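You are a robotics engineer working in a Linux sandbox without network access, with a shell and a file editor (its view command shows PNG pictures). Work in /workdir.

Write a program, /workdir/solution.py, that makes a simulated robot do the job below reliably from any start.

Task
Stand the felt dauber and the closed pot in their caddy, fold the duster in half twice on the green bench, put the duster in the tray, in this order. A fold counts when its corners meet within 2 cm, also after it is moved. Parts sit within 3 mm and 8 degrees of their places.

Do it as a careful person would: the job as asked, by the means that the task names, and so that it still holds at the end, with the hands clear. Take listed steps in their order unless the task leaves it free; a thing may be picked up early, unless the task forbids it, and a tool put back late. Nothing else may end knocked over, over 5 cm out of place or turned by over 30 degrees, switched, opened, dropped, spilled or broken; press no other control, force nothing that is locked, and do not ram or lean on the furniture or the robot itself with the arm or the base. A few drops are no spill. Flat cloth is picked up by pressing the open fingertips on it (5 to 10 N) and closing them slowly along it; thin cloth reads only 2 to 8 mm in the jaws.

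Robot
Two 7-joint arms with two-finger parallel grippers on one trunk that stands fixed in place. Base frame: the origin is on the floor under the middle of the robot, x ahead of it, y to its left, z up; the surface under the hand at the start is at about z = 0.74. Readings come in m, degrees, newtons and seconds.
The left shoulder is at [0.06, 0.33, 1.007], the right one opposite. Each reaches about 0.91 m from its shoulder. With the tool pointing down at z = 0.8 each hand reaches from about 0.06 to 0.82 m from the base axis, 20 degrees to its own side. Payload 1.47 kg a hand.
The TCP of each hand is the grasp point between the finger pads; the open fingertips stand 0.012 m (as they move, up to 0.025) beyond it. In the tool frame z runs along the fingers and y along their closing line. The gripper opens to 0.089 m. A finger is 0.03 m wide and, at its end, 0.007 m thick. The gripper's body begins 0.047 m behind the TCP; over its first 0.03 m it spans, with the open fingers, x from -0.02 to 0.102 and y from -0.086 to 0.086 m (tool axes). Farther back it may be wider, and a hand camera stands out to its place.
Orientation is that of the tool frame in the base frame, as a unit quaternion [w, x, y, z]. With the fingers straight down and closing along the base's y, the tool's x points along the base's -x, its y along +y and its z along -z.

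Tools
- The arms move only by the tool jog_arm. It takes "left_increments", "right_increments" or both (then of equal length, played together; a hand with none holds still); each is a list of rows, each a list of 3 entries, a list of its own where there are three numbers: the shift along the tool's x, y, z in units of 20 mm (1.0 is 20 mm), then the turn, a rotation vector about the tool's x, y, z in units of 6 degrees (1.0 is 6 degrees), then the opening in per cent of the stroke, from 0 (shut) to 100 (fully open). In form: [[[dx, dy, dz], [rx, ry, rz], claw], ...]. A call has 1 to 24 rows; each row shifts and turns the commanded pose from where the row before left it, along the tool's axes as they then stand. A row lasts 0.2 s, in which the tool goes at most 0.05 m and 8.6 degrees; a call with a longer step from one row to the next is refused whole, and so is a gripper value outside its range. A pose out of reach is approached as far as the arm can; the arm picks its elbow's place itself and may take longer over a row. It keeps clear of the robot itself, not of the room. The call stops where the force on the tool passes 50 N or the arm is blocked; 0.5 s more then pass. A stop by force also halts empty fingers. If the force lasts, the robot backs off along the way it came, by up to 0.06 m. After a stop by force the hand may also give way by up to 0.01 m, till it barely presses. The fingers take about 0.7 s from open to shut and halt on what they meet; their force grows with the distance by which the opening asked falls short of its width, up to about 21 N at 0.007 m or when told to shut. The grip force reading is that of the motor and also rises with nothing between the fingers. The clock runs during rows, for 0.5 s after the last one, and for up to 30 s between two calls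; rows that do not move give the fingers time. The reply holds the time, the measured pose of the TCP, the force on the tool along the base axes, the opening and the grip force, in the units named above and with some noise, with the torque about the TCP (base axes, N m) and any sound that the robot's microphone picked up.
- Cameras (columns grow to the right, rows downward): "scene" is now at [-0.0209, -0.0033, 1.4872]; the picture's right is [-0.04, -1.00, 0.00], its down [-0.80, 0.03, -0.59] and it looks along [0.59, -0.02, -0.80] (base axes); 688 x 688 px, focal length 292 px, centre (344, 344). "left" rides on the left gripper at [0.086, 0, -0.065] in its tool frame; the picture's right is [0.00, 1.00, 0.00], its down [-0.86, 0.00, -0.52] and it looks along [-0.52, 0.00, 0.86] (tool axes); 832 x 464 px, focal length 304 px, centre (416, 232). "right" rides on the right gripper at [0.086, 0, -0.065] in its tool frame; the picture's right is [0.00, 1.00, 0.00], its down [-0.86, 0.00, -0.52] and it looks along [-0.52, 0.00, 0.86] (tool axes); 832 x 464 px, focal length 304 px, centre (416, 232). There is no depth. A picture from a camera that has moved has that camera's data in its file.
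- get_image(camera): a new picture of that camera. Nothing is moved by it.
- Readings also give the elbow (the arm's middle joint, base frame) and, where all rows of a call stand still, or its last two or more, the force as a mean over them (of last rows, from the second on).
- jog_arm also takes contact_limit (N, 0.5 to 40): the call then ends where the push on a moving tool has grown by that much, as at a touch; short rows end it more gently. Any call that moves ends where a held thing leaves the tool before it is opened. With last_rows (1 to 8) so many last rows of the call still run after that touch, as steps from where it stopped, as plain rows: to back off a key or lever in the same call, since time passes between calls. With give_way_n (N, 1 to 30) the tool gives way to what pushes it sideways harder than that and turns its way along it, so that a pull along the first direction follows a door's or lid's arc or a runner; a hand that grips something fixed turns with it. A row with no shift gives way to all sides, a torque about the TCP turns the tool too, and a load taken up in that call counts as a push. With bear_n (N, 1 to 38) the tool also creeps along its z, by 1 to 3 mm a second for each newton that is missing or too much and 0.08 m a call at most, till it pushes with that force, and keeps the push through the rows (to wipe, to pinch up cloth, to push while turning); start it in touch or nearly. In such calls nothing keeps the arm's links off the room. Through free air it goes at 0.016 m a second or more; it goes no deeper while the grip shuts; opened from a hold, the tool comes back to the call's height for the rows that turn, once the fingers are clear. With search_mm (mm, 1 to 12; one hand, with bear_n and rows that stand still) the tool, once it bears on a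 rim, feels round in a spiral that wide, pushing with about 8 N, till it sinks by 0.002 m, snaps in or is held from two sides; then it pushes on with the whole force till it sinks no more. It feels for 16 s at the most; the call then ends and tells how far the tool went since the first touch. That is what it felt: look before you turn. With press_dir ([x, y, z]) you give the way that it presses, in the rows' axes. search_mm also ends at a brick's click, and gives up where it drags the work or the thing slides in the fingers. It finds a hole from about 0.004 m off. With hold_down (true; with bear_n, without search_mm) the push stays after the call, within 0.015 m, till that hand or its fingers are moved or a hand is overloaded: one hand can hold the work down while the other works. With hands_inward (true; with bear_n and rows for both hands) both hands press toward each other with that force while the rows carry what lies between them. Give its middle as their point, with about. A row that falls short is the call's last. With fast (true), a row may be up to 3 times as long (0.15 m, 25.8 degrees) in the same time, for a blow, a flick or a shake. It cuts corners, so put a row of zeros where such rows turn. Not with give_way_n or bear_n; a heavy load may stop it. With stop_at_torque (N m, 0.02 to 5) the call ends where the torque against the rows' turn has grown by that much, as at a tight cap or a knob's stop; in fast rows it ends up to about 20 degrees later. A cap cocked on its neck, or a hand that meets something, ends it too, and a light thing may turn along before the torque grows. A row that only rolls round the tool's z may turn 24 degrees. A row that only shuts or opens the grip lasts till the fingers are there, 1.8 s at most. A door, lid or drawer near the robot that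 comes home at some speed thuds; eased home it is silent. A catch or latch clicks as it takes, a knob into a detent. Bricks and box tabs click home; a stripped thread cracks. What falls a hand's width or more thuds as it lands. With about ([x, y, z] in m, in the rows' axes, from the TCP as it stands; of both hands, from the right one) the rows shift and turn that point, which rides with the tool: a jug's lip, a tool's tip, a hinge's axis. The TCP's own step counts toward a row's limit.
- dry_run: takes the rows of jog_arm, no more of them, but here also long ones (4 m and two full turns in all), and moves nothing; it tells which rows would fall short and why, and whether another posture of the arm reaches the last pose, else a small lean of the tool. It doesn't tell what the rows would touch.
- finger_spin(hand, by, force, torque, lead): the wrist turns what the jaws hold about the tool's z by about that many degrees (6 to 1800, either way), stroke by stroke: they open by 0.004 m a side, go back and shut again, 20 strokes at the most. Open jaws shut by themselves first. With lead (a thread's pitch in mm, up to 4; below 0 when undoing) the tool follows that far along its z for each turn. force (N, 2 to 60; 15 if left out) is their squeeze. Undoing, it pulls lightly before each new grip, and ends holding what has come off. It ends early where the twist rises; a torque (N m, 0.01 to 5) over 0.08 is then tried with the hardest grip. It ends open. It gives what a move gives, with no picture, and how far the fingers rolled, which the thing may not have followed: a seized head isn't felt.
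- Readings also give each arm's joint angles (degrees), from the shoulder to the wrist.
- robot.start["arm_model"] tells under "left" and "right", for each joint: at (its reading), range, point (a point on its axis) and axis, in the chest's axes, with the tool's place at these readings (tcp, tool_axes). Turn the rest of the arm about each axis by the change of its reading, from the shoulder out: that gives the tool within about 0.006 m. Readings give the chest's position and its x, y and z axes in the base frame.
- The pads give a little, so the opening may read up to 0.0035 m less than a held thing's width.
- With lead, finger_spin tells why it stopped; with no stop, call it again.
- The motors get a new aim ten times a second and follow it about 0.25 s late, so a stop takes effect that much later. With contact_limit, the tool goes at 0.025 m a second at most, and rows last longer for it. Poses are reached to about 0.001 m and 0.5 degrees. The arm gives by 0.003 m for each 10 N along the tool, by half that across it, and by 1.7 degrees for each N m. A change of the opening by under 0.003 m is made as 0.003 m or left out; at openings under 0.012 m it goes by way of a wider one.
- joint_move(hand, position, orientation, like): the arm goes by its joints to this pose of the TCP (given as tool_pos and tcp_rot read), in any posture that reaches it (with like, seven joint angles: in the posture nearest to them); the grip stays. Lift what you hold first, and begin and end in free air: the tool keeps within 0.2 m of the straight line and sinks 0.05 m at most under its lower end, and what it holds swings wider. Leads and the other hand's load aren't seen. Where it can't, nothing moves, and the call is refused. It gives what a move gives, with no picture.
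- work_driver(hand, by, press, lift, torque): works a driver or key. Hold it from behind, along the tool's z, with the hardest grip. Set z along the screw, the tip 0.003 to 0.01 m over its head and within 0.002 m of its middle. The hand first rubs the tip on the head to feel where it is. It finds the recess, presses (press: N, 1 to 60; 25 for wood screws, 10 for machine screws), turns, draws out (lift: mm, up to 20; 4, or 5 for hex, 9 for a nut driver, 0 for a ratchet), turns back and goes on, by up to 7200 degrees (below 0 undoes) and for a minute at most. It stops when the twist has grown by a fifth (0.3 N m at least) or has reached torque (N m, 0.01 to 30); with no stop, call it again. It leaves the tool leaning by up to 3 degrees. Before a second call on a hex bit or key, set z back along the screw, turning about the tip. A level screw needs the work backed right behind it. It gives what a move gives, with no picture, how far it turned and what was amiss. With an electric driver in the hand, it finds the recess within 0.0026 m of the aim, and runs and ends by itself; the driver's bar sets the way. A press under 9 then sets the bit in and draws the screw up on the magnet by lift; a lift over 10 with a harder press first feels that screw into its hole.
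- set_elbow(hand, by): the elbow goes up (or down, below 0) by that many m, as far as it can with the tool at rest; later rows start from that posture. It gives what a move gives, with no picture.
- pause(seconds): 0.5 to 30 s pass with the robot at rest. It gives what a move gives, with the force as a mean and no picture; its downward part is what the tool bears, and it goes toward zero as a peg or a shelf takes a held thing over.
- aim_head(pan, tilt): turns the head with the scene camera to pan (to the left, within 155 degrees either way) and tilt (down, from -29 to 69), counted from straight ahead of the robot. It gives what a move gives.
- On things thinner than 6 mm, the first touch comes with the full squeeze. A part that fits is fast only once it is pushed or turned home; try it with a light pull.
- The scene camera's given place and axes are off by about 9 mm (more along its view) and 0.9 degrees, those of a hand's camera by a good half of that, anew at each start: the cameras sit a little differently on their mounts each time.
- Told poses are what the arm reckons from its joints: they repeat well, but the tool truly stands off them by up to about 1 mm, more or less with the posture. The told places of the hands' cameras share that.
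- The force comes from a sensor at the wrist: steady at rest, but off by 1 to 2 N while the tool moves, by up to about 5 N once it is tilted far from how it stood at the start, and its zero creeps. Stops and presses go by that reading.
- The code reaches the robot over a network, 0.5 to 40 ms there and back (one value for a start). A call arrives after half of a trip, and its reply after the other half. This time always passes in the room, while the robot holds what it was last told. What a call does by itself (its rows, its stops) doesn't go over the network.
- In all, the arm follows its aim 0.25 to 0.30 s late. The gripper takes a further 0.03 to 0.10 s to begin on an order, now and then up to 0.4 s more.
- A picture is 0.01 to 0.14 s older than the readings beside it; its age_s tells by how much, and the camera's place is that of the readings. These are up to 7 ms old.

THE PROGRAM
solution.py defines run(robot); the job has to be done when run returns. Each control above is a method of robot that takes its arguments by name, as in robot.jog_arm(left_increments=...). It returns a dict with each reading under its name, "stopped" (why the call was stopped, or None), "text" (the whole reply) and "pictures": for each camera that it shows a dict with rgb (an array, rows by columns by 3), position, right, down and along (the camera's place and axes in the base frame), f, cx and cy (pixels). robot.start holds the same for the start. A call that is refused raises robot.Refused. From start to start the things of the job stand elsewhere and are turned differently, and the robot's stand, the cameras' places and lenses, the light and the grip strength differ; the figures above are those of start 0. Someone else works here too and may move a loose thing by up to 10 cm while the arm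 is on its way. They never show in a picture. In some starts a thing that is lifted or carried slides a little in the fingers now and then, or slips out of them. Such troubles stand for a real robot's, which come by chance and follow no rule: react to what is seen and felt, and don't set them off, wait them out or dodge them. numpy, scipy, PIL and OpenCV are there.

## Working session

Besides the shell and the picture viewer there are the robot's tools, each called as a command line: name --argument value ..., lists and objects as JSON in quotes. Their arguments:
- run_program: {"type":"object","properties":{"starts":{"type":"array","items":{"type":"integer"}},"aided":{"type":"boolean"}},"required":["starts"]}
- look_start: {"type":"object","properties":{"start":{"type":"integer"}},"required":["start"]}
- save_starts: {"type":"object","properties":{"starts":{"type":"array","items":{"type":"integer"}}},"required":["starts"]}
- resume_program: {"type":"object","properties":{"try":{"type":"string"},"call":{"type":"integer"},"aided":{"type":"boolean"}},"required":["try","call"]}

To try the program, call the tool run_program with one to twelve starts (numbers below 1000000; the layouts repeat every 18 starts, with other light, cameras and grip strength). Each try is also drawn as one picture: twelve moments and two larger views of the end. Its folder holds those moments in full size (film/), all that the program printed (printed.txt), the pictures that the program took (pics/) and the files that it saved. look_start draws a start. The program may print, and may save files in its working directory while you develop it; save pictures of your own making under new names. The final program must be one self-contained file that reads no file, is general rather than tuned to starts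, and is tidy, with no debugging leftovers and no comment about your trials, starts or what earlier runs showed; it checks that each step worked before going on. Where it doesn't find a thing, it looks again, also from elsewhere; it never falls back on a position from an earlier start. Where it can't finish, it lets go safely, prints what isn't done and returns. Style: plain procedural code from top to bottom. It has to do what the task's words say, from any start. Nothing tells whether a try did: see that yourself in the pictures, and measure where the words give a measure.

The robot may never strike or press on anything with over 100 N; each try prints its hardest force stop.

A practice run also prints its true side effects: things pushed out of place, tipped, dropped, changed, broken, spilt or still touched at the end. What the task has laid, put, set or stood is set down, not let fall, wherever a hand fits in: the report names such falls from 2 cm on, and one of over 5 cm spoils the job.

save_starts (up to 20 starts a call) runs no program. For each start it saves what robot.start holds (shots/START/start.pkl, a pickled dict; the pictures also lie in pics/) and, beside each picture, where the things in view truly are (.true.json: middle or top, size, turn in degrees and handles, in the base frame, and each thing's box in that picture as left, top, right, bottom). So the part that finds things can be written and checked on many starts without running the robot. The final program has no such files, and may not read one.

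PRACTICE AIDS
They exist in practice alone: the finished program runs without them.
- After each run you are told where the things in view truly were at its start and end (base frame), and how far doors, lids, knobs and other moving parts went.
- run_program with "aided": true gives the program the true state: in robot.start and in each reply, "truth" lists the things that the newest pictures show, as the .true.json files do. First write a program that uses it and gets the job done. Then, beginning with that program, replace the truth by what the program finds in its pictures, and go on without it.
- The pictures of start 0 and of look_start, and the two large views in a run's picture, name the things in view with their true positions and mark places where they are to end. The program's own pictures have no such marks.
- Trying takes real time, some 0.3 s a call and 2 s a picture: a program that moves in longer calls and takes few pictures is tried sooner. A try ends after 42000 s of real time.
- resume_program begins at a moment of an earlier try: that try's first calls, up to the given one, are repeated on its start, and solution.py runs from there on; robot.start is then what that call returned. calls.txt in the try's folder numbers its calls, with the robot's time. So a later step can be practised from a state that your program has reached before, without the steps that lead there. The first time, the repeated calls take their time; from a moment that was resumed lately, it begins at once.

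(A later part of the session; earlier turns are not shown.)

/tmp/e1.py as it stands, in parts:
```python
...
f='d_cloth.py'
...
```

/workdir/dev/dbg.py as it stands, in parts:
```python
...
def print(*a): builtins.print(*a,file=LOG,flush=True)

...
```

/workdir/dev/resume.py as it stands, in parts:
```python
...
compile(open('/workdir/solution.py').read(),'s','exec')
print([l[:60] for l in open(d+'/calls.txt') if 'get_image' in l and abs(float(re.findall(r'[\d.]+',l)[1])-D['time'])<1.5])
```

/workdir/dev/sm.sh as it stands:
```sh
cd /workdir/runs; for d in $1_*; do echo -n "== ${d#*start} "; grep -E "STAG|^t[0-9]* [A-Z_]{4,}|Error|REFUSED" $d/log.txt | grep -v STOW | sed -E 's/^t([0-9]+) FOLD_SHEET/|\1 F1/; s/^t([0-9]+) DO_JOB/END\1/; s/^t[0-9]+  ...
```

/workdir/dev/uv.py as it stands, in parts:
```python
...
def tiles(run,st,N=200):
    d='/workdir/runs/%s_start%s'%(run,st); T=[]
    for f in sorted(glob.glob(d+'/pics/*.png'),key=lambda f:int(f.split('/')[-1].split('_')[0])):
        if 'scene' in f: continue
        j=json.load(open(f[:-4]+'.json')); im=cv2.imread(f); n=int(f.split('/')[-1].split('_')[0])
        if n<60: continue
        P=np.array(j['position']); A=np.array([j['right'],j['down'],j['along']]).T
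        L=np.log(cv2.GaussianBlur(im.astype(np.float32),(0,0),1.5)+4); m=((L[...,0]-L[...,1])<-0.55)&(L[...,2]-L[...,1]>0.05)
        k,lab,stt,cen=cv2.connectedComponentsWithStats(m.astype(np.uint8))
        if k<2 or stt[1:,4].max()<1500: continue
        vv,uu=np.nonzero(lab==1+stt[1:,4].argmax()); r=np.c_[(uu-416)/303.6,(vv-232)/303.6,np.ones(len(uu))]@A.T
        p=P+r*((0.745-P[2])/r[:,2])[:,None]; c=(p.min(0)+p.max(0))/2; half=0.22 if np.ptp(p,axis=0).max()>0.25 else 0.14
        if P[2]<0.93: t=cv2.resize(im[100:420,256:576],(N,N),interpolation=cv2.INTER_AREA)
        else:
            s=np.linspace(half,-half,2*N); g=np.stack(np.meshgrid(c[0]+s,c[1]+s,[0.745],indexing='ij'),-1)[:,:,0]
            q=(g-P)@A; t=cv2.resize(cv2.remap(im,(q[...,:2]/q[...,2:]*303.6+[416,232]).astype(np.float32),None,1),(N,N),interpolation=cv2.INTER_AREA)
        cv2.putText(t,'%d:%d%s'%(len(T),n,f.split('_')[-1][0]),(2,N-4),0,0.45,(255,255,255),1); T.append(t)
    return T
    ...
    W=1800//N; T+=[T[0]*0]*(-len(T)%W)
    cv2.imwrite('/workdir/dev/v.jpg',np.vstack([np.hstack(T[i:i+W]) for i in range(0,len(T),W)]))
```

```bash
cd /workdir; python3 - <<'E'
import numpy as np
D={349:[[0.505,-0.13,0.749],[0.497,-0.114,0.746],[0.499,-0.116,0.747],[0.495,-0.122,0.747]],350:[[0.685,-0.21,0.762],[0.685,-0.213,0.759],[0.691,-0.208,0.756],[0.694,-0.207,0.753]],351:[[0.71,-0.077,0.749],[0.706,-0.072,0.746],[0.705,-0.075,0.747],[0.703,-0.069,0.747]],352:[[0.615,-0.161,0.755],[0.622,-0.165,0.752],[0.611,-0.175,0.754],[0.613,-0.163,0.755]],353:[[0.467,-0.135,0.746],[0.473,-0.126,0.746],[0.445,-0.135,0.746],[0.479,-0.107,0.759]],354:[[0.491,-0.132,0.757],[0.487,-0.14,0.753],[0.486,-0.141,0.747],[0.48,-0.151,0.746]],355:[[0.513,-0.057,0.75],[0.517,-0.061,0.749],[0.496,-0.064,0.749],[0.511,-0.06,0.757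]],356:[[0.507,-0.083,0.748],[0.507,-0.09,0.756],[0.507,-0.083,0.757],[0.522,-0.099,0.747]],357:[[0.564,-0.043,0.746],[0.569,-0.05,0.757],[0.569,-0.051,0.752],[0.563,-0.043,0.746]],358:[[0.611,-0.062,0.753],[0.602,-0.06,0.749],[0.602,-0.067,0.749],[0.603,-0.059,0.75]],359:[[0.587,-0.204,0.748],[0.588,-0.206,0.75],[0.59,-0.203,0.75],[0.583,-0.198,0.746]]}
print({k:round(1000*max(np.linalg.norm(np.array(a)-b) for a in v for b in v),1) for k,v in D.items()})
E
grep -v -E "find caddy|None" runs/187_start348/log.txt | cut -c1-130 | sed -n 8,60p; for s in 349 350 351 352 353 354 355 356 357 358 359; do echo "== $s"; sed -n '/patch/,$p' runs/187_start$s/log.txt | grep -v -E "find|seated|STOW|pinch True|patch|span|GAP [0-9][0-9]?$|drape|DO_JOB" | sed -E 's/^t([0-9]+) +(FOLD_SHEET|LAY_IN_TRAY.*)/\n\2@\1/; s/^t[0-9]+ +//; s/^T A//; s/STOP jog_arm stopped in row [0-9]+ \((.).*\): (.{14}).*/STOP\1:\2/; s/gather/g/; s/([lr])([0-9.]+)>\2/\1\2/g; s/(lift_pair|abandon|hover_pair|straddle).*/\1/; s/SPREAD/SP/; s/ +$//; s/ears (T|F)[a-z]*/e\1/; s/False/d/g; s/True/u/g; s/, /,/g' | tr '\n' '|'; echo; done
```

```text
{349: np.float64(18.1), 350: np.float64(13.1), 351: np.float64(10.8), 352: np.float64(15.0), 353: np.float64(45.9), 354: np.float64(24.6), 355: np.float64(21.2), 356: np.float64(24.1), 357: np.float64(14.4), 358: np.float64(11.0), 359: np.float64(10.2)}
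t24  find dauber (409 -109) 0 sc0.85 err 
t29 pick right dauber True (408 -110 786) w19.3 F [0.0, 0.0, -0.0] 
t31 carry right dauber True (485 -166 815) w19.3 F [0.0, 0.0, -1.0] 
t35 insert right dauber True (486 -165 790) w19.3 F [-2.0, -1.0, 9.0] 
t40  find dauber (486 -166) 0 sc0.91 err 
t40 seated right dauber True (499 -134 896) w88.7 F [0.0, 0.0, 0.0] 
t40 STOW dauber True
t41 seated right pot False (499 -134 896) w88.7 F [0.0, 0.0, 0.0] 
t44  find pot (395 -167) 0 sc0.73 err 
t46  find pot (395 -167) 0 sc0.69 err 
t51 pick right pot True (394 -169 777) w48.4 F [0.0, -0.0, 0.0] 
t51   STOP jog_arm stopped in row 10 (right hand): the held thing left the tool; the commanded pose is now the measured one
t54 carry right pot False (488 -116 844) w0.0 F [0.0, 0.0, 0.0] 
t56 seated right pot False (499 -133 900) w88.4 F [-0.0, 0.0, -0.0] 
t80 seated right pot False (499 -133 900) w88.4 F [0.0, 0.0, -0.0] 
t103 seated right pot False (500 -134 900) w88.4 F [0.0, 0.0, -1.0] 
t130 seated right pot False (500 -132 900) w88.7 F [0.0, 1.0, 0.0] 
t153 seated right pot False (500 -133 899) w88.7 F [0.0, 1.0, -0.0] 
t178 seated right pot False (500 -133 900) w88.4 F [0.0, 0.0, 0.0] 
t178 STOW pot False
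t178 DO_JOB the pot is not in its place, and the steps after that are left 
== 349
0.27 131x197 s66|g l5.3 r2.5|SP|0.81 268x299 s28|TUG|0.85 277x300 s24|TUG|0.99 307x314 s19|eT [] 0|g l1.9 r1.9|hook pinch Traceback (most recent call last):|  File "solution.py",line 1352,in g|    try: after(r,*a,**k)|         ~~~~~^^^^^^^^^^^^|TypeError: <lambda>() got an unexpected keyword argument 'most'|||FOLD_SHEET@280|0.52 157x316 s6|EDGE42 4.3>4.3|FOLD_STRIP|0.26 159x159 s3|PAT|0.26 159x159 s3|STAG 7 (-5 4)|EDGE56 3.1>3.1|0.26 156x160 s9|EDGE61 4.7>4.7|DRAW_IN|0.27 159x166 s7|STAG 10 (7 8)||LAY_IN_TRAY u @435|
== 350
0.30 142x217 s74|g l5.6 r2.4|SP|0.65 230x270 s23|g l3.6 r2.0|SP|0.83 259x310 s13|TUG|0.94 293x311 s14|TUG|1.00 312x313 s16|eT [] 0|g l2.4 r4.4>2.0|hook pinch Traceback (most recent call last):|  File "solution.py",line 1352,in g|    try: after(r,*a,**k)|         ~~~~~^^^^^^^^^^^^|TypeError: <lambda>() got an unexpected keyword argument 'most'|||FOLD_SHEET@351|0.52 158x315 s6|EDGE42 9.6>4.4|FOLD_STRIP|0.26 158x161 s3|PAT|0.26 158x161 s3|STAG 11 (-6 9)|EDGE56 4.0>4.0|DRAW_IN|0.27 156x168 s11|GAP 310|0.27 142x184 s20|GAP 310|0.24 147x166 s74|0.25 140x160 s77|GAP 310||LAY_IN_TRAY d @516|0.21 133x158 s64|0.23 135x170 s56|g r4.4|SHAKE_OUT|0.24 116x207 s84|g l6.0 r10.8|SP|0.36 140x246 s111|g l6.0 r2.0|SP|0.30 106x207 s139|g l5.2 r2.0|SP|0.43 163x223 s133|g l6.8 r10.8|SP|0.37 148x216 s152|g l6.0 r3.2|SP|0.39 154x223 s151|g l4.8 r2.0|SP|0.39 160x227 s163|g r4.4|SHAKE_OUT|0.31 130x240 s106|g l2.4 r10.8|SP|0.37 133x233 s147|g l2.0 r3.6|SP|0.71 227x295 s27|g l4.0 r5.2|abandon|SP|0.31 137x223 s77|g l2.4 r3.6|SP|0.36 156x188 s129|g l3.2 r4.0|SP|0.50 206x243 s99|g l6.8>7.2 r4.4|SP|0.61 227x262 s64|g l3.6 r0.0|g r10.8>3.6|SP|0.63 209x275 s146|g l11.2>10.0 r4.8>4.4|SP|0.82 269x297 s17|TUG|0.88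 293x298 s27|TUG|0.95 298x310 s15|TUG|0.97 295x314 s19|eF [(42,13,u)] 0|g l2.0 r5.2|SP|0.87 272x309 s10|TUG|0.93 287x310 s16|TUG|0.99 310x312 s16|eF [(44,18,u)] 0.003|TUG|0.99 312x313 s20|eF [(49,23,u)] 0.003|g l2.0 r2.0|SP  OVER|0.81 252x314 s10|g l2.0 r2.0|SP|0.82 258x309 s14|TUG|0.90 282x310 s15|TUG|1.00 308x314 s9|eT [] 0.006|g l2.0 r2.0|hook pinch Traceback (most recent call last):|  File "solution.py",line 1352,in g|    try: after(r,*a,**k)|         ~~~~~^^^^^^^^^^^^|TypeError: <lambda>() got an unexpected keyword argument 'most'|||FOLD_SHEET@1923|0.52 157x316 s5|EDGE42 8.0>4.0|FOLD_STRIP|0.26 156x161 s2|PAT|0.27 160x162 s4|STAG 8 (8 1)|EDGE56 3.6>3.6|DRAW_IN|0.26 156x161 s9|STAG 22 (17 -14)|0.26 156x160 s8|STAG 22 (12 -18)|0.26 156x161 s6|STAG 21 (7 -19)||LAY_IN_TRAY d @2081|
== 351
0.29 138x185 s102|g l6.7 r8.1|SP|0.51 178x274 s129|g l9.6>10.7 r2.0|SP|0.77 242x308 s23|TUG|0.84 264x304 s30|g l2.0 r5.5|SP|0.82 251x314 s8|TUG|1.03 315x316 s8|eT [] 0|g l2.0 r2.0|hook pinch Traceback (most recent call last):|  File "solution.py",line 1352,in g|    try: after(r,*a,**k)|         ~~~~~^^^^^^^^^^^^|TypeError: <lambda>() got an unexpected keyword argument 'most'|||FOLD_SHEET@374|0.53 159x318 s4|EDGE42 8.1>4.9|FOLD_STRIP|0.28 161x164 s4|PAT|0.28 161x164 s5|STAG 5 (-1 5)|EDGE56 3.5>3.5|DRAW_IN|0.27 160x160 s8|STAG 9 (0 9)||LAY_IN_TRAY u @499|
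== 352
0.30 142x217 s84|g l8.6 r2.9|STOPl:the held thing|lift_pair|abandon|SP|0.29 118x208 s140|g l3.6 r7.2|SP|0.51 184x272 s48|g l3.6 r2.2|SP|0.67 222x292 s26|g l2.2 r6.5>2.2|SP|0.80 246x314 s14|TUG|0.78 239x312 s8|g l2.2 r2.2|SP|0.75 256x277 s129|TUG|0.76 259x277 s133|g l6.1>4.3 r2.2|SP|0.75 255x282 s13|TUG|0.84 280x291 s60|TUG|0.93 281x318 s5|TUG|0.93 282x317 s9|g l8.3>1.4 r2.2|SP  OVER|0.77 238x315 s11|g l2.5 r2.2|SP|0.83 254x316 s15|TUG|0.90 278x314 s93|TUG|1.03 315x318 s7|eF [(43,18,u)] 0.006|TUG|1.03 314x319 s8|eF [(45,18,u)] 0.006|g l2.2 r2.5|hook pinch Traceback (most recent call last):|  File "solution.py",line 1352,in g|    try: after(r,*a,**k)|         ~~~~~^^^^^^^^^^^^|TypeError: <lambda>() got an unexpected keyword argument 'most'|||FOLD_SHEET@892|0.53 160x321 s5|EDGE42 7.9>3.2|FOLD_STRIP|0.27 159x160 s3|PAT|0.27 160x164 s3|STAG 21 (21 -3)|IRON|0.27 159x164 s3|STAG 17 (17 -3)|EDGE56 4.3>4.3|DRAW_IN|0.27 160x160 s10|STAG 14 (14 -0)||LAY_IN_TRAY u @1063|
== 353
0.26 130x195 s86|g l3.1 r2.0|SP|0.73 230x305 s104|TUG|0.79 247x304 s158|g l2.0 r2.0|SP|0.82 253x314 s11|TUG|0.89 282x312 s39|TUG|1.02 312x316 s10|eT [] 0|g l2.0 r2.0|hook pinch Traceback (most recent call last):|  File "solution.py",line 1352,in g|    try: after(r,*a,**k)|         ~~~~~^^^^^^^^^^^^|TypeError: <lambda>() got an unexpected keyword argument 'most'|||FOLD_SHEET@365|0.52 159x316 s4|EDGE42 4.8>4.8|FOLD_STRIP|0.26 156x160 s4|PAT|0.26 156x161 s2|STAG 9 (-7 6)|EDGE56 3.1>3.1|0.26 154x162 s8|EDGE61 3.6>3.6|DRAW_IN|0.26 158x162 s6|STAG 6 (-3 5)||LAY_IN_TRAY d @516|0.13 76x158 s49|0.26 157x159 s7|g r0.0|g r0.0|pinch d [0.0]|g r7.6|g r0.0|g r6.7|STOPr:the held thing|SHAKE_OUT|0.13 82x149 s73|0.25 155x158 s6|g r0.0|g r2.0|SHAKE_OUT|0.22 109x181 s66|g l8.1 r4.8|SP|0.23 97x211 s136|g l2.8 r7.3|SP|0.25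 98x222 s142|g l2.8 r8.7|SP|0.22 74x224 s151|g l10.1|g l2.5|SHAKE_OUT|0.27 135x185 s87|NOSWING left [0.36,0.16,0.98,325.96,0.0,0.0,55.0]|SHORT [' 7 (row 7: joint 3,7 at its end (1 is at the shoulder); short by 0.004 m and 1.0 degrees)'] {'left': [0.36,0.16,0.85,325.96,0.0,0.0,55.0]}|SHORT [' 1 (row 1: joint 3,7 at its end (1 is at the shoulder); short by 0.003 m and 1.0 degrees)'] {'left': [0.36,0.16,0.85,325.96,0.0,0.0,55.0]}|hover_pair|SP|0.27 136x186 s87|NOSWING left [0.37,0.17,0.98,322.79,0.0,0.0,45.0]|g l8.1 r5.9|SP|0.51 198x228 s138|g l2.5 r0.0|g r6.4>2.0|SP|0.59 229x238 s130|g l8.1 r2.0|SP|0.63 222x269 s55|g l2.5 r2.8|SP|0.52 180x273 s50|g l7.3|g l8.7|g l7.3|SHAKE_OUT|0.23 116x190 s92|g l8.7 r2.8|SP|0.49 196x214 s125|NOSWING left [0.45,0.15,0.98,327.5,0.0,0.0,55.0]|g l8.7 r7.6|SP|0.66 247x260 s90|g l2.0 r2.0|SP|0.80 251x309 s13|TUG|0.88 276x311 s40|TUG|0.99 309x312 s8|eF [(-46,15,u)] 0|TUG|1.00 309x314 s7|eF [(-45,14,u)] 0|g l2.0 r2.0|SP  OVER|0.77 236x314 s9|g l7.3>2.0 r2.0|SP|0.85 262x314 s13|TUG|1.02 312x315 s5|eT [] 0.003|g l2.0 r2.0|hook pinch Traceback (most recent call last):|  File "solution.py",line 1352,in g|    try: after(r,*a,**k)|         ~~~~~^^^^^^^^^^^^|TypeError: <lambda>() got an unexpected keyword argument 'most'|||FOLD_SHEET@1700|0.52 158x319 s7|EDGE42 7.3>7.3|FOLD_STRIP|0.27 158x168 s11|PAT|0.28 159x167 s10|GAP 310|IRON|0.27 157x169 s18|GAP 310|EDGE56 3.1>3.1|0.26 158x165 s18|EDGE61 3.1>3.1|0.26 157x164 s16|EDGE52 6.4>6.4|DRAW_IN|0.26 161x166 s20|STAG 38 (2 38)|0.26 159x165 s16|STAG 36 (-5 35)|0.28 167x175 s26|GAP 310||LAY_IN_TRAY d @1942|
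== 354
0.27 132x204 s88|g l7.6 r2.0|SP|0.70 231x294 s38|g l2.0 r6.4>2.0|SP|0.84 260x312 s57|TUG|0.89 276x309 s34|TUG|1.00 309x314 s8|eF [(-137,17,d)] 0|TUG|1.00 310x314 s6|eF [(-136,16,d)] 0|g l2.0 r2.0|hook pinch Traceback (most recent call last):|  File "solution.py",line 1352,in g|    try: after(r,*a,**k)|         ~~~~~^^^^^^^^^^^^|TypeError: <lambda>() got an unexpected keyword argument 'most'|||FOLD_SHEET@368|0.52 158x316 s7|EDGE42 8.0>3.6|FOLD_STRIP|0.27 158x162 s6|PAT|0.28 163x165 s7|STAG 18 (-10 15)|IRON|0.27 160x165 s4|STAG 26 (15 -22)|g l7.2 r7.2|SP|0.28 121x178 s131|g l6.8 r2.0|SP|0.49 201x218 s141|g l2.0 r2.0|SP|0.77 251x298 s154|TUG|0.80 254x302 s156|g l2.0 r2.0|SP|0.86 264x313 s16|TUG|1.01 311x311 s8|eF [(-43,10,d)] 0.003|TUG|1.02 312x315 s9|eF [(-45,10,u)] 0.003|TUG|1.02 312x315 s7|eF [(-44,11,d)] 0.003|g l2.0 r5.6>2.0|SP|0.83 254x312 s6|TUG|0.91 285x309 s39|TUG|1.03 312x318 s7|eT [(43,12,d)] 0.006|g l2.0 r2.0|hook pinch Traceback (most recent call last):|  File "solution.py",line 1352,in g|    try: after(r,*a,**k)|         ~~~~~^^^^^^^^^^^^|TypeError: <lambda>() got an unexpected keyword argument 'most'|||FOLD_SHEET@996|0.52 156x317 s9|EDGE42 8.0>4.0|FOLD_STRIP|0.27 160x164 s4|PAT|0.27 159x162 s3|STAG 10 (-8 6)|EDGE56 2.7>2.7|0.26 157x157 s14|EDGE61 5.6>5.6|DRAW_IN|0.26 156x160 s6|STAG 18 (-17 7)|0.26 156x160 s7|STAG 21 (-20 6)|0.26 155x162 s6|STAG 2 (1 -1)||LAY_IN_TRAY u @1188|
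== 355
0.30 124x169 s125|g l10.9 r5.9|SP|0.74 231x308 s23|TUG|0.90 288x305 s104|TUG|0.91 292x304 s93|TUG|0.91 287x307 s99|g l2.1 r2.1|SP|0.83 252x316 s6|TUG|0.82 252x314 s6|g l2.1 r4.6|SP  OVER|0.78 236x315 s10|g l2.1 r2.1|SP|0.83 254x316 s3|TUG|0.96 297x314 s34|TUG|1.04 315x318 s4|eT [] 0.006|g l2.1 r6.3>4.6|hook pinch Traceback (most recent call last):|  File "solution.py",line 1352,in g|    try: after(r,*a,**k)|         ~~~~~^^^^^^^^^^^^|TypeError: <lambda>() got an unexpected keyword argument 'most'|||FOLD_SHEET@580|0.53 158x323 s6|EDGE42 7.7>7.7|FOLD_STRIP|0.27 158x165 s20|PAT|0.28 158x169 s19|GAP 310|IRON|0.29 158x177 s18|GAP 310|g l0.0 r7.7|g l0.0|pinch d [0.0,5.6]|SP|0.26 155x166 s14|g l0.0 r4.6|g l0.0|pinch d [0.0,1.8]|SP|0.27 156x168 s16|g l0.0 r3.8|g l0.0|pinch d [0.0,1.8]|SP|0.27 156x169 s20|g l10.1|g l2.4|SHAKE_OUT|0.28 162x176 s29|g l8.0 r5.9|SP|0.37 169x185 s123|g l2.1 r4.9|SP|0.37 162x201 s147|g l0.0 r2.1|g l9.5|SP|0.46 197x201 s147|g l4.9|SHAKE_OUT|0.27 112x231 s135|g l6.6 r4.6|SP|0.43 160x217 s154|g l2.1 r4.9|SP|0.80 252x311 s14|STOPl:the arm was bl|TUG|0.85 270x305 s126|TUG|1.00 310x315 s16|eT [(42,17,d)] 0.006|g l2.1 r2.1|hook pinch Traceback (most recent call last):|  File "solution.py",line 1352,in g|    try: after(r,*a,**k)|         ~~~~~^^^^^^^^^^^^|TypeError: <lambda>() got an unexpected keyword argument 'most'|||FOLD_SHEET@1282|0.52 159x319 s5|EDGE42 4.9>4.9|FOLD_STRIP|0.26 159x160 s5|PAT|0.27 160x162 s13|STAG 30 (12 -27)|IRON|0.27 160x162 s15|STAG 31 (12 -29)|EDGE56 4.9>4.9|DRAW_IN|0.25 155x159 s6|STAG 18 (17 -7)|0.25 156x158 s5|STAG 20 (15 -12)|0.25 157x158 s7|STAG 19 (15 -12)||LAY_IN_TRAY d @1477|
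== 356
0.28 136x201 s80|g l8.4 r7.3|SP|0.66 214x301 s34|g l2.1 r2.1|SP|0.78 244x312 s16|TUG|1.00 311x312 s9|eT [] 0|g l5.6>2.1 r2.1|hook pinch Traceback (most recent call last):|  File "solution.py",line 1352,in g|    try: after(r,*a,**k)|         ~~~~~^^^^^^^^^^^^|TypeError: <lambda>() got an unexpected keyword argument 'most'|||FOLD_SHEET@287|0.52 157x318 s5|EDGE42 6.6>6.6|FOLD_STRIP|0.27 159x160 s5|PAT|0.27 159x161 s5|STAG 5 (3 -4)|EDGE56 2.8>2.8|0.26 157x158 s16|EDGE61 3.2>3.2|0.26 160x160 s9|EDGE52 10.9>10.9|DRAW_IN|0.26 158x163 s10|STAG 25 (-19 16)|0.24 148x158 s23|GAP 310|0.26 158x159 s10|GAP 310||LAY_IN_TRAY d @513|0.12 84x136 s14|0.25 154x158 s13|g r2.1|SHAKE_OUT|0.29 134x209 s66|g l5.6 r5.3|SP|0.68 252x255 s24|g l4.6 r5.9>4.6|SP|0.74 257x277 s22|TUG|0.88 273x312 s14|TUG|0.89 274x312 s15|TUG|0.89 276x313 s12|g l2.1 r2.1|SP|0.84 257x314 s11|TUG|1.01 310x314 s8|eT [(-136,16,d)] 0.003|g l2.1 r2.1|hook pinch Traceback (most recent call last):|  File "solution.py",line 1352,in g|    try: after(r,*a,**k)|         ~~~~~^^^^^^^^^^^^|TypeError: <lambda>() got an unexpected keyword argument 'most'|||FOLD_SHEET@921|0.53 160x318 s5|EDGE42 7.7>7.7|FOLD_STRIP|0.27 160x165 s25|PAT|0.28 161x170 s12|GAP 310|IRON|0.29 161x176 s7|GAP 310|g l0.0 r8.8|g l0.0|pinch d [0.0,8.0]|SP|0.27 156x168 s10|g l0.7 r0.0|g l0.0 r8.0|pinch d [0.0,8.0]|SP|0.27 158x168 s8|g l0.0 r6.3|g l0.0|pinch d [0.0,2.1]|SP|0.27 159x168 s10|g l4.6|SHAKE_OUT|0.25 106x195 s96|g l7.3 r4.6|SP|0.56 207x267 s135|g l2.1 r2.1|SP|0.43 136x256 s152|0.44 137x261 s161|g l2.1 r4.6|SP|0.71 233x290 s84|g l2.1 r2.1|SP|0.82 251x310 s12|TUG|0.92 283x310 s19|TUG|1.00 311x312 s10|eT [(41,17,d)] 0.003|g l2.1 r2.1|hook pinch Traceback (most recent call last):|  File "solution.py",line 1352,in g|    try: after(r,*a,**k)|         ~~~~~^^^^^^^^^^^^|TypeError: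 <lambda>() got an unexpected keyword argument 'most'|||FOLD_SHEET@1514|0.53 158x324 s10|EDGE42 2.4>2.4|FOLD_STRIP|0.27 157x163 s6|PAT|0.27 158x165 s6|STAG 16 (16 -1)|IRON|0.27 159x164 s5|STAG 15 (13 -6)|EDGE56 3.2>3.2|0.26 155x161 s13|EDGE61 4.9>4.9|DRAW_IN|0.26 156x158 s68|GAP 310|0.26 157x158 s17|GAP 310|0.26 158x158 s12|GAP 310||LAY_IN_TRAY d @1734|
== 357
0.28 137x204 s76|g l2.3 r2.1|SP|0.67 227x284 s32|g l2.1 r2.1|SP|0.80 250x311 s10|TUG|0.80 248x310 s10|g l5.2 r4.4|SP|0.83 252x316 s17|TUG|0.92 282x314 s10|TUG|0.95 289x312 s26|TUG|0.95 286x314 s17|g l2.1 r2.1|SP  OVER|0.76 234x316 s7|g l2.1 r5.2|SP|0.87 265x316 s30|TUG|1.01 310x315 s8|eT [] 0.006|g l2.1 r2.1|hook pinch Traceback (most recent call last):|  File "solution.py",line 1352,in g|    try: after(r,*a,**k)|         ~~~~~^^^^^^^^^^^^|TypeError: <lambda>() got an unexpected keyword argument 'most'|||FOLD_SHEET@573|0.52 160x315 s2|EDGE42 9.9>3.9|FOLD_STRIP|0.26 158x160 s3|PAT|0.26 158x159 s4|STAG 9 (3 8)|EDGE56 4.4>4.4|DRAW_IN|0.26 157x162 s11|STAG 11 (10 3)||LAY_IN_TRAY u @693|
== 358
0.31 139x207 s91|g l8.0 r10.7|SP|0.72 224x305 s33|TUG|0.79 242x304 s136|g l2.1 r2.1|SP|0.81 249x311 s7|STOPl:the arm was bl|TUG|0.85 266x309 s30|TUG|1.01 311x313 s5|eT [] 0|g l2.3 r2.3|hook pinch Traceback (most recent call last):|  File "solution.py",line 1352,in g|    try: after(r,*a,**k)|         ~~~~~^^^^^^^^^^^^|TypeError: <lambda>() got an unexpected keyword argument 'most'|||FOLD_SHEET@362|0.52 159x315 s5|EDGE42 8.0>7.1|FOLD_STRIP|0.27 162x162 s4|PAT|0.27 163x163 s4|STAG 9 (-1 9)|EDGE56 3.2>3.2|0.26 160x161 s14|EDGE61 3.2>3.2|REFUSED joint_move it found no way there; nothing moved|NOSWING right [0.42,-0.56,1.06,-150.0,0.0,0.0,100.0]|0.26 158x161 s16|EDGE52 3.6>3.6|DRAW_IN|0.25 155x157 s8|STAG 8 (0 8)||LAY_IN_TRAY u @550|
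== 359
0.28 132x169 s103|g l3.2 r2.4|SP|0.70 220x303 s37|g l2.0 r2.0|SP|0.80 250x311 s13|SHORT [" (row 7: the arm can't take that pose from this posture; short by 0.012 m and 0.0 degrees)"] {'left': [0.31,0.19,0.77,271.01,0.0,0.0,0.0],'right': [0.31,-0.01,0.77,-88.99,0.0,0.0,0.0]}|TUG|0.80 250x311 s13|g l8.8>2.0 r6.4>2.0|SP|0.84 265x308 s22|TUG|0.91 282x310 s92|TUG|1.02 311x316 s9|eT [] 0.003|g l2.0 r2.0|hook pinch Traceback (most recent call last):|  File "solution.py",line 1352,in g|    try: after(r,*a,**k)|         ~~~~~^^^^^^^^^^^^|TypeError: <lambda>() got an unexpected keyword argument 'most'|||FOLD_SHEET@414|0.53 159x320 s4|EDGE42 12.0>48.9|FOLD_STRIP|0.52 157x319 s14|0.51 158x314 s9|EDGE47 2.8>2.8|FOLD_STRIP|0.28 158x168 s5|PAT|0.28 159x166 s5|STAG 18 (-1 18)|IRON|0.27 159x166 s5|STAG 16 (-3 16)|EDGE56 3.2>3.2|0.27 157x163 s12|EDGE61 6.9>6.9|DRAW_IN|0.27 161x168 s14|GAP 310|0.27 161x162 s10|STAG 20 (-9 18)|0.26 159x160 s7|STAG 20 (-10 17)||LAY_IN_TRAY d @678|0.15 90x165 s23|0.26 159x159 s7|g r2.0|SHAKE_OUT|0.25 123x188 s97|g l3.6 r8.0|SP|0.56 223x230 s119|g l2.0 r2.0|SP|0.80 266x291 s29|TUG|0.80 263x292 s21|g l6.4>2.0 r2.4|SP|0.81 252x310 s19|TUG|0.87 268x313 s32|TUG|1.01 311x314 s11|eT [] 0|g l2.0 r2.0|hook pinch Traceback (most recent call last):|  File "solution.py",line 1352,in g|    try: after(r,*a,**k)|         ~~~~~^^^^^^^^^^^^|TypeError: <lambda>() got an unexpected keyword argument 'most'|||FOLD_SHEET@1086|0.52 159x318 s5|EDGE42 8.8>4.3|FOLD_STRIP|0.26 158x160 s4|PAT|0.26 157x161 s3|STAG 9 (9 -2)|EDGE56 2.8>2.8|0.26 158x161 s8|EDGE61 8.4>8.4|DRAW_IN|0.27 156x169 s8|GAP 310|0.26 155x164 s15|STAG 6 (4 3)||LAY_IN_TRAY u @1251|
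```

```bash
cd /workdir; cat > dev/uw.py <<'E'
# uw.py RUN N START:t0:t1 ...
import sys,re; from uv import *
T=[]; N=int(sys.argv[2])
import uv
for a in sys.argv[3:]:
    st,t0,t1=a.split(':'); d='/workdir/runs/%s_start%s'%(sys.argv[1],st)
    tm={int(l.split()[0]):float(l.split()[1]) for l in open(d+'/calls.txt') if l[0].isdigit()}
    og=glob.glob
    uv.glob=type('G',(),{'glob':staticmethod(lambda p:[f for f in og(p) if float(t0)<=tm.get(int(f.split('/')[-1].split('_')[0]),-1)<=float(t1)])})
    t=uv.tiles(sys.argv[1],st,N); cv2.putText(t[0],st,(2,14),0,0.5,(255,255,0),2); T+=t
W=1800//N; T+=[T[0]*0]*(-len(T)%W)
cv2.imwrite('/workdir/dev/v.jpg',np.vstack([np.hstack(T[i:i+W]) for i in range(0,len(T),W)]))
E
cd dev; python3 uw.py 187 225 350:400:517 350:2020:2082 353:500:530 356:335:514 359:620:679 354:1130:1189; grep -E "find tray" ../runs/187_start353/log.txt | head -4
```

```text
t16  find tray (541 -165) 22 sc0.92 err 
t104  find tray (541 -165) 22 sc0.92 err 
t511  find tray (547 -173) 22 sc0.87 err 
t520  find tray None 
```

View /workdir/dev/v.jpg

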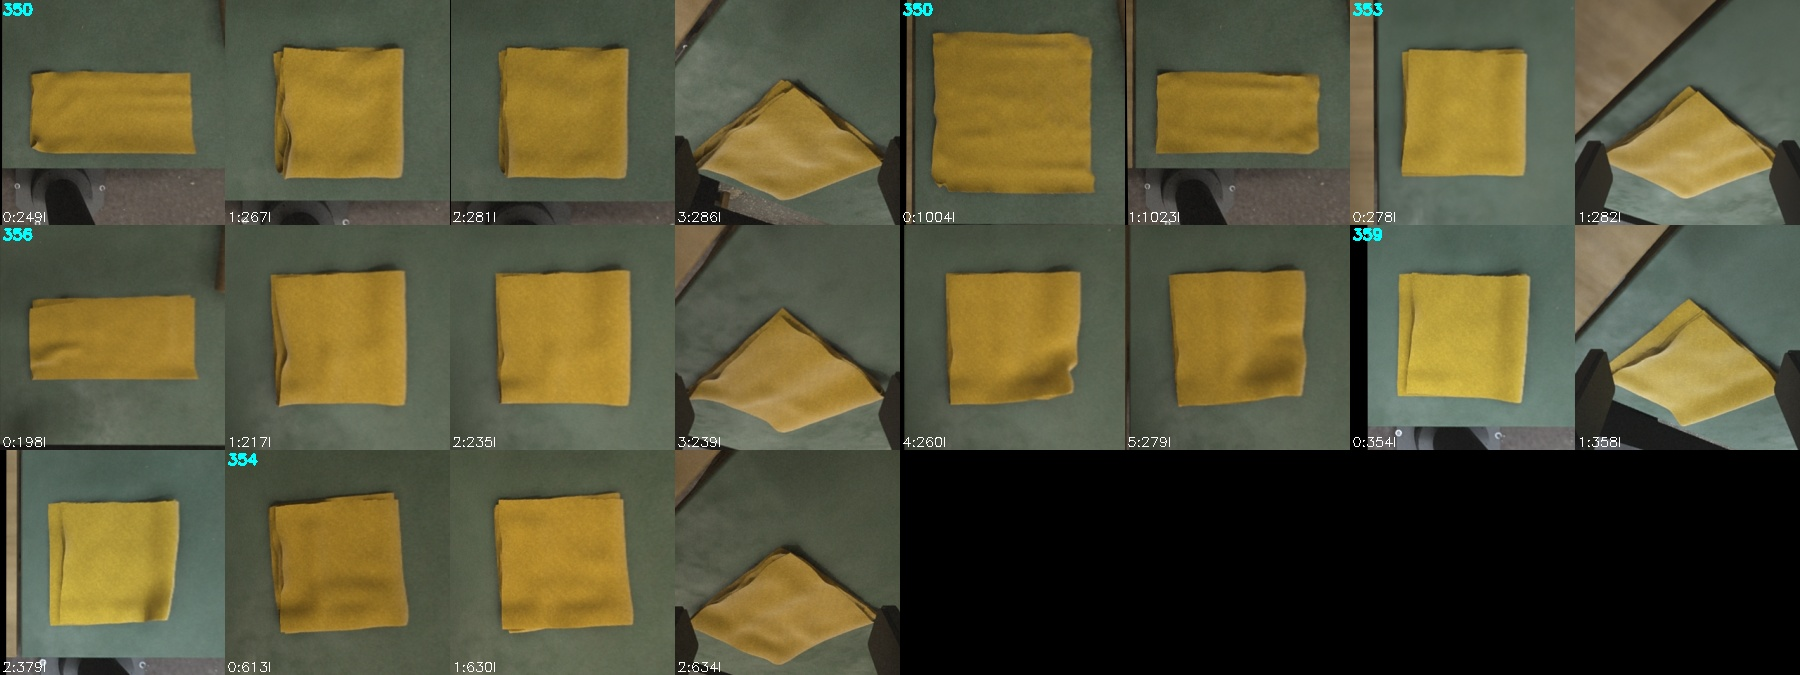

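```bash
cd /workdir/dev; tail -1 ../runs/187_start350/calls.txt; sed -i 's/float(t0)<=tm.get(int(f.split(.\/.)\[-1\].split(._.)\[0\]),-1)<=float(t1)/int(t0)<=int(f.split("\/")[-1].split("_")[0])<=int(t1)/' uw.py; python3 uw.py 187 225 350:287:345 350:1050:1200 353:283:345 356:280:345 359:380:445 354:635:715
```

```text
1044 2088.0 s jog_arm
```

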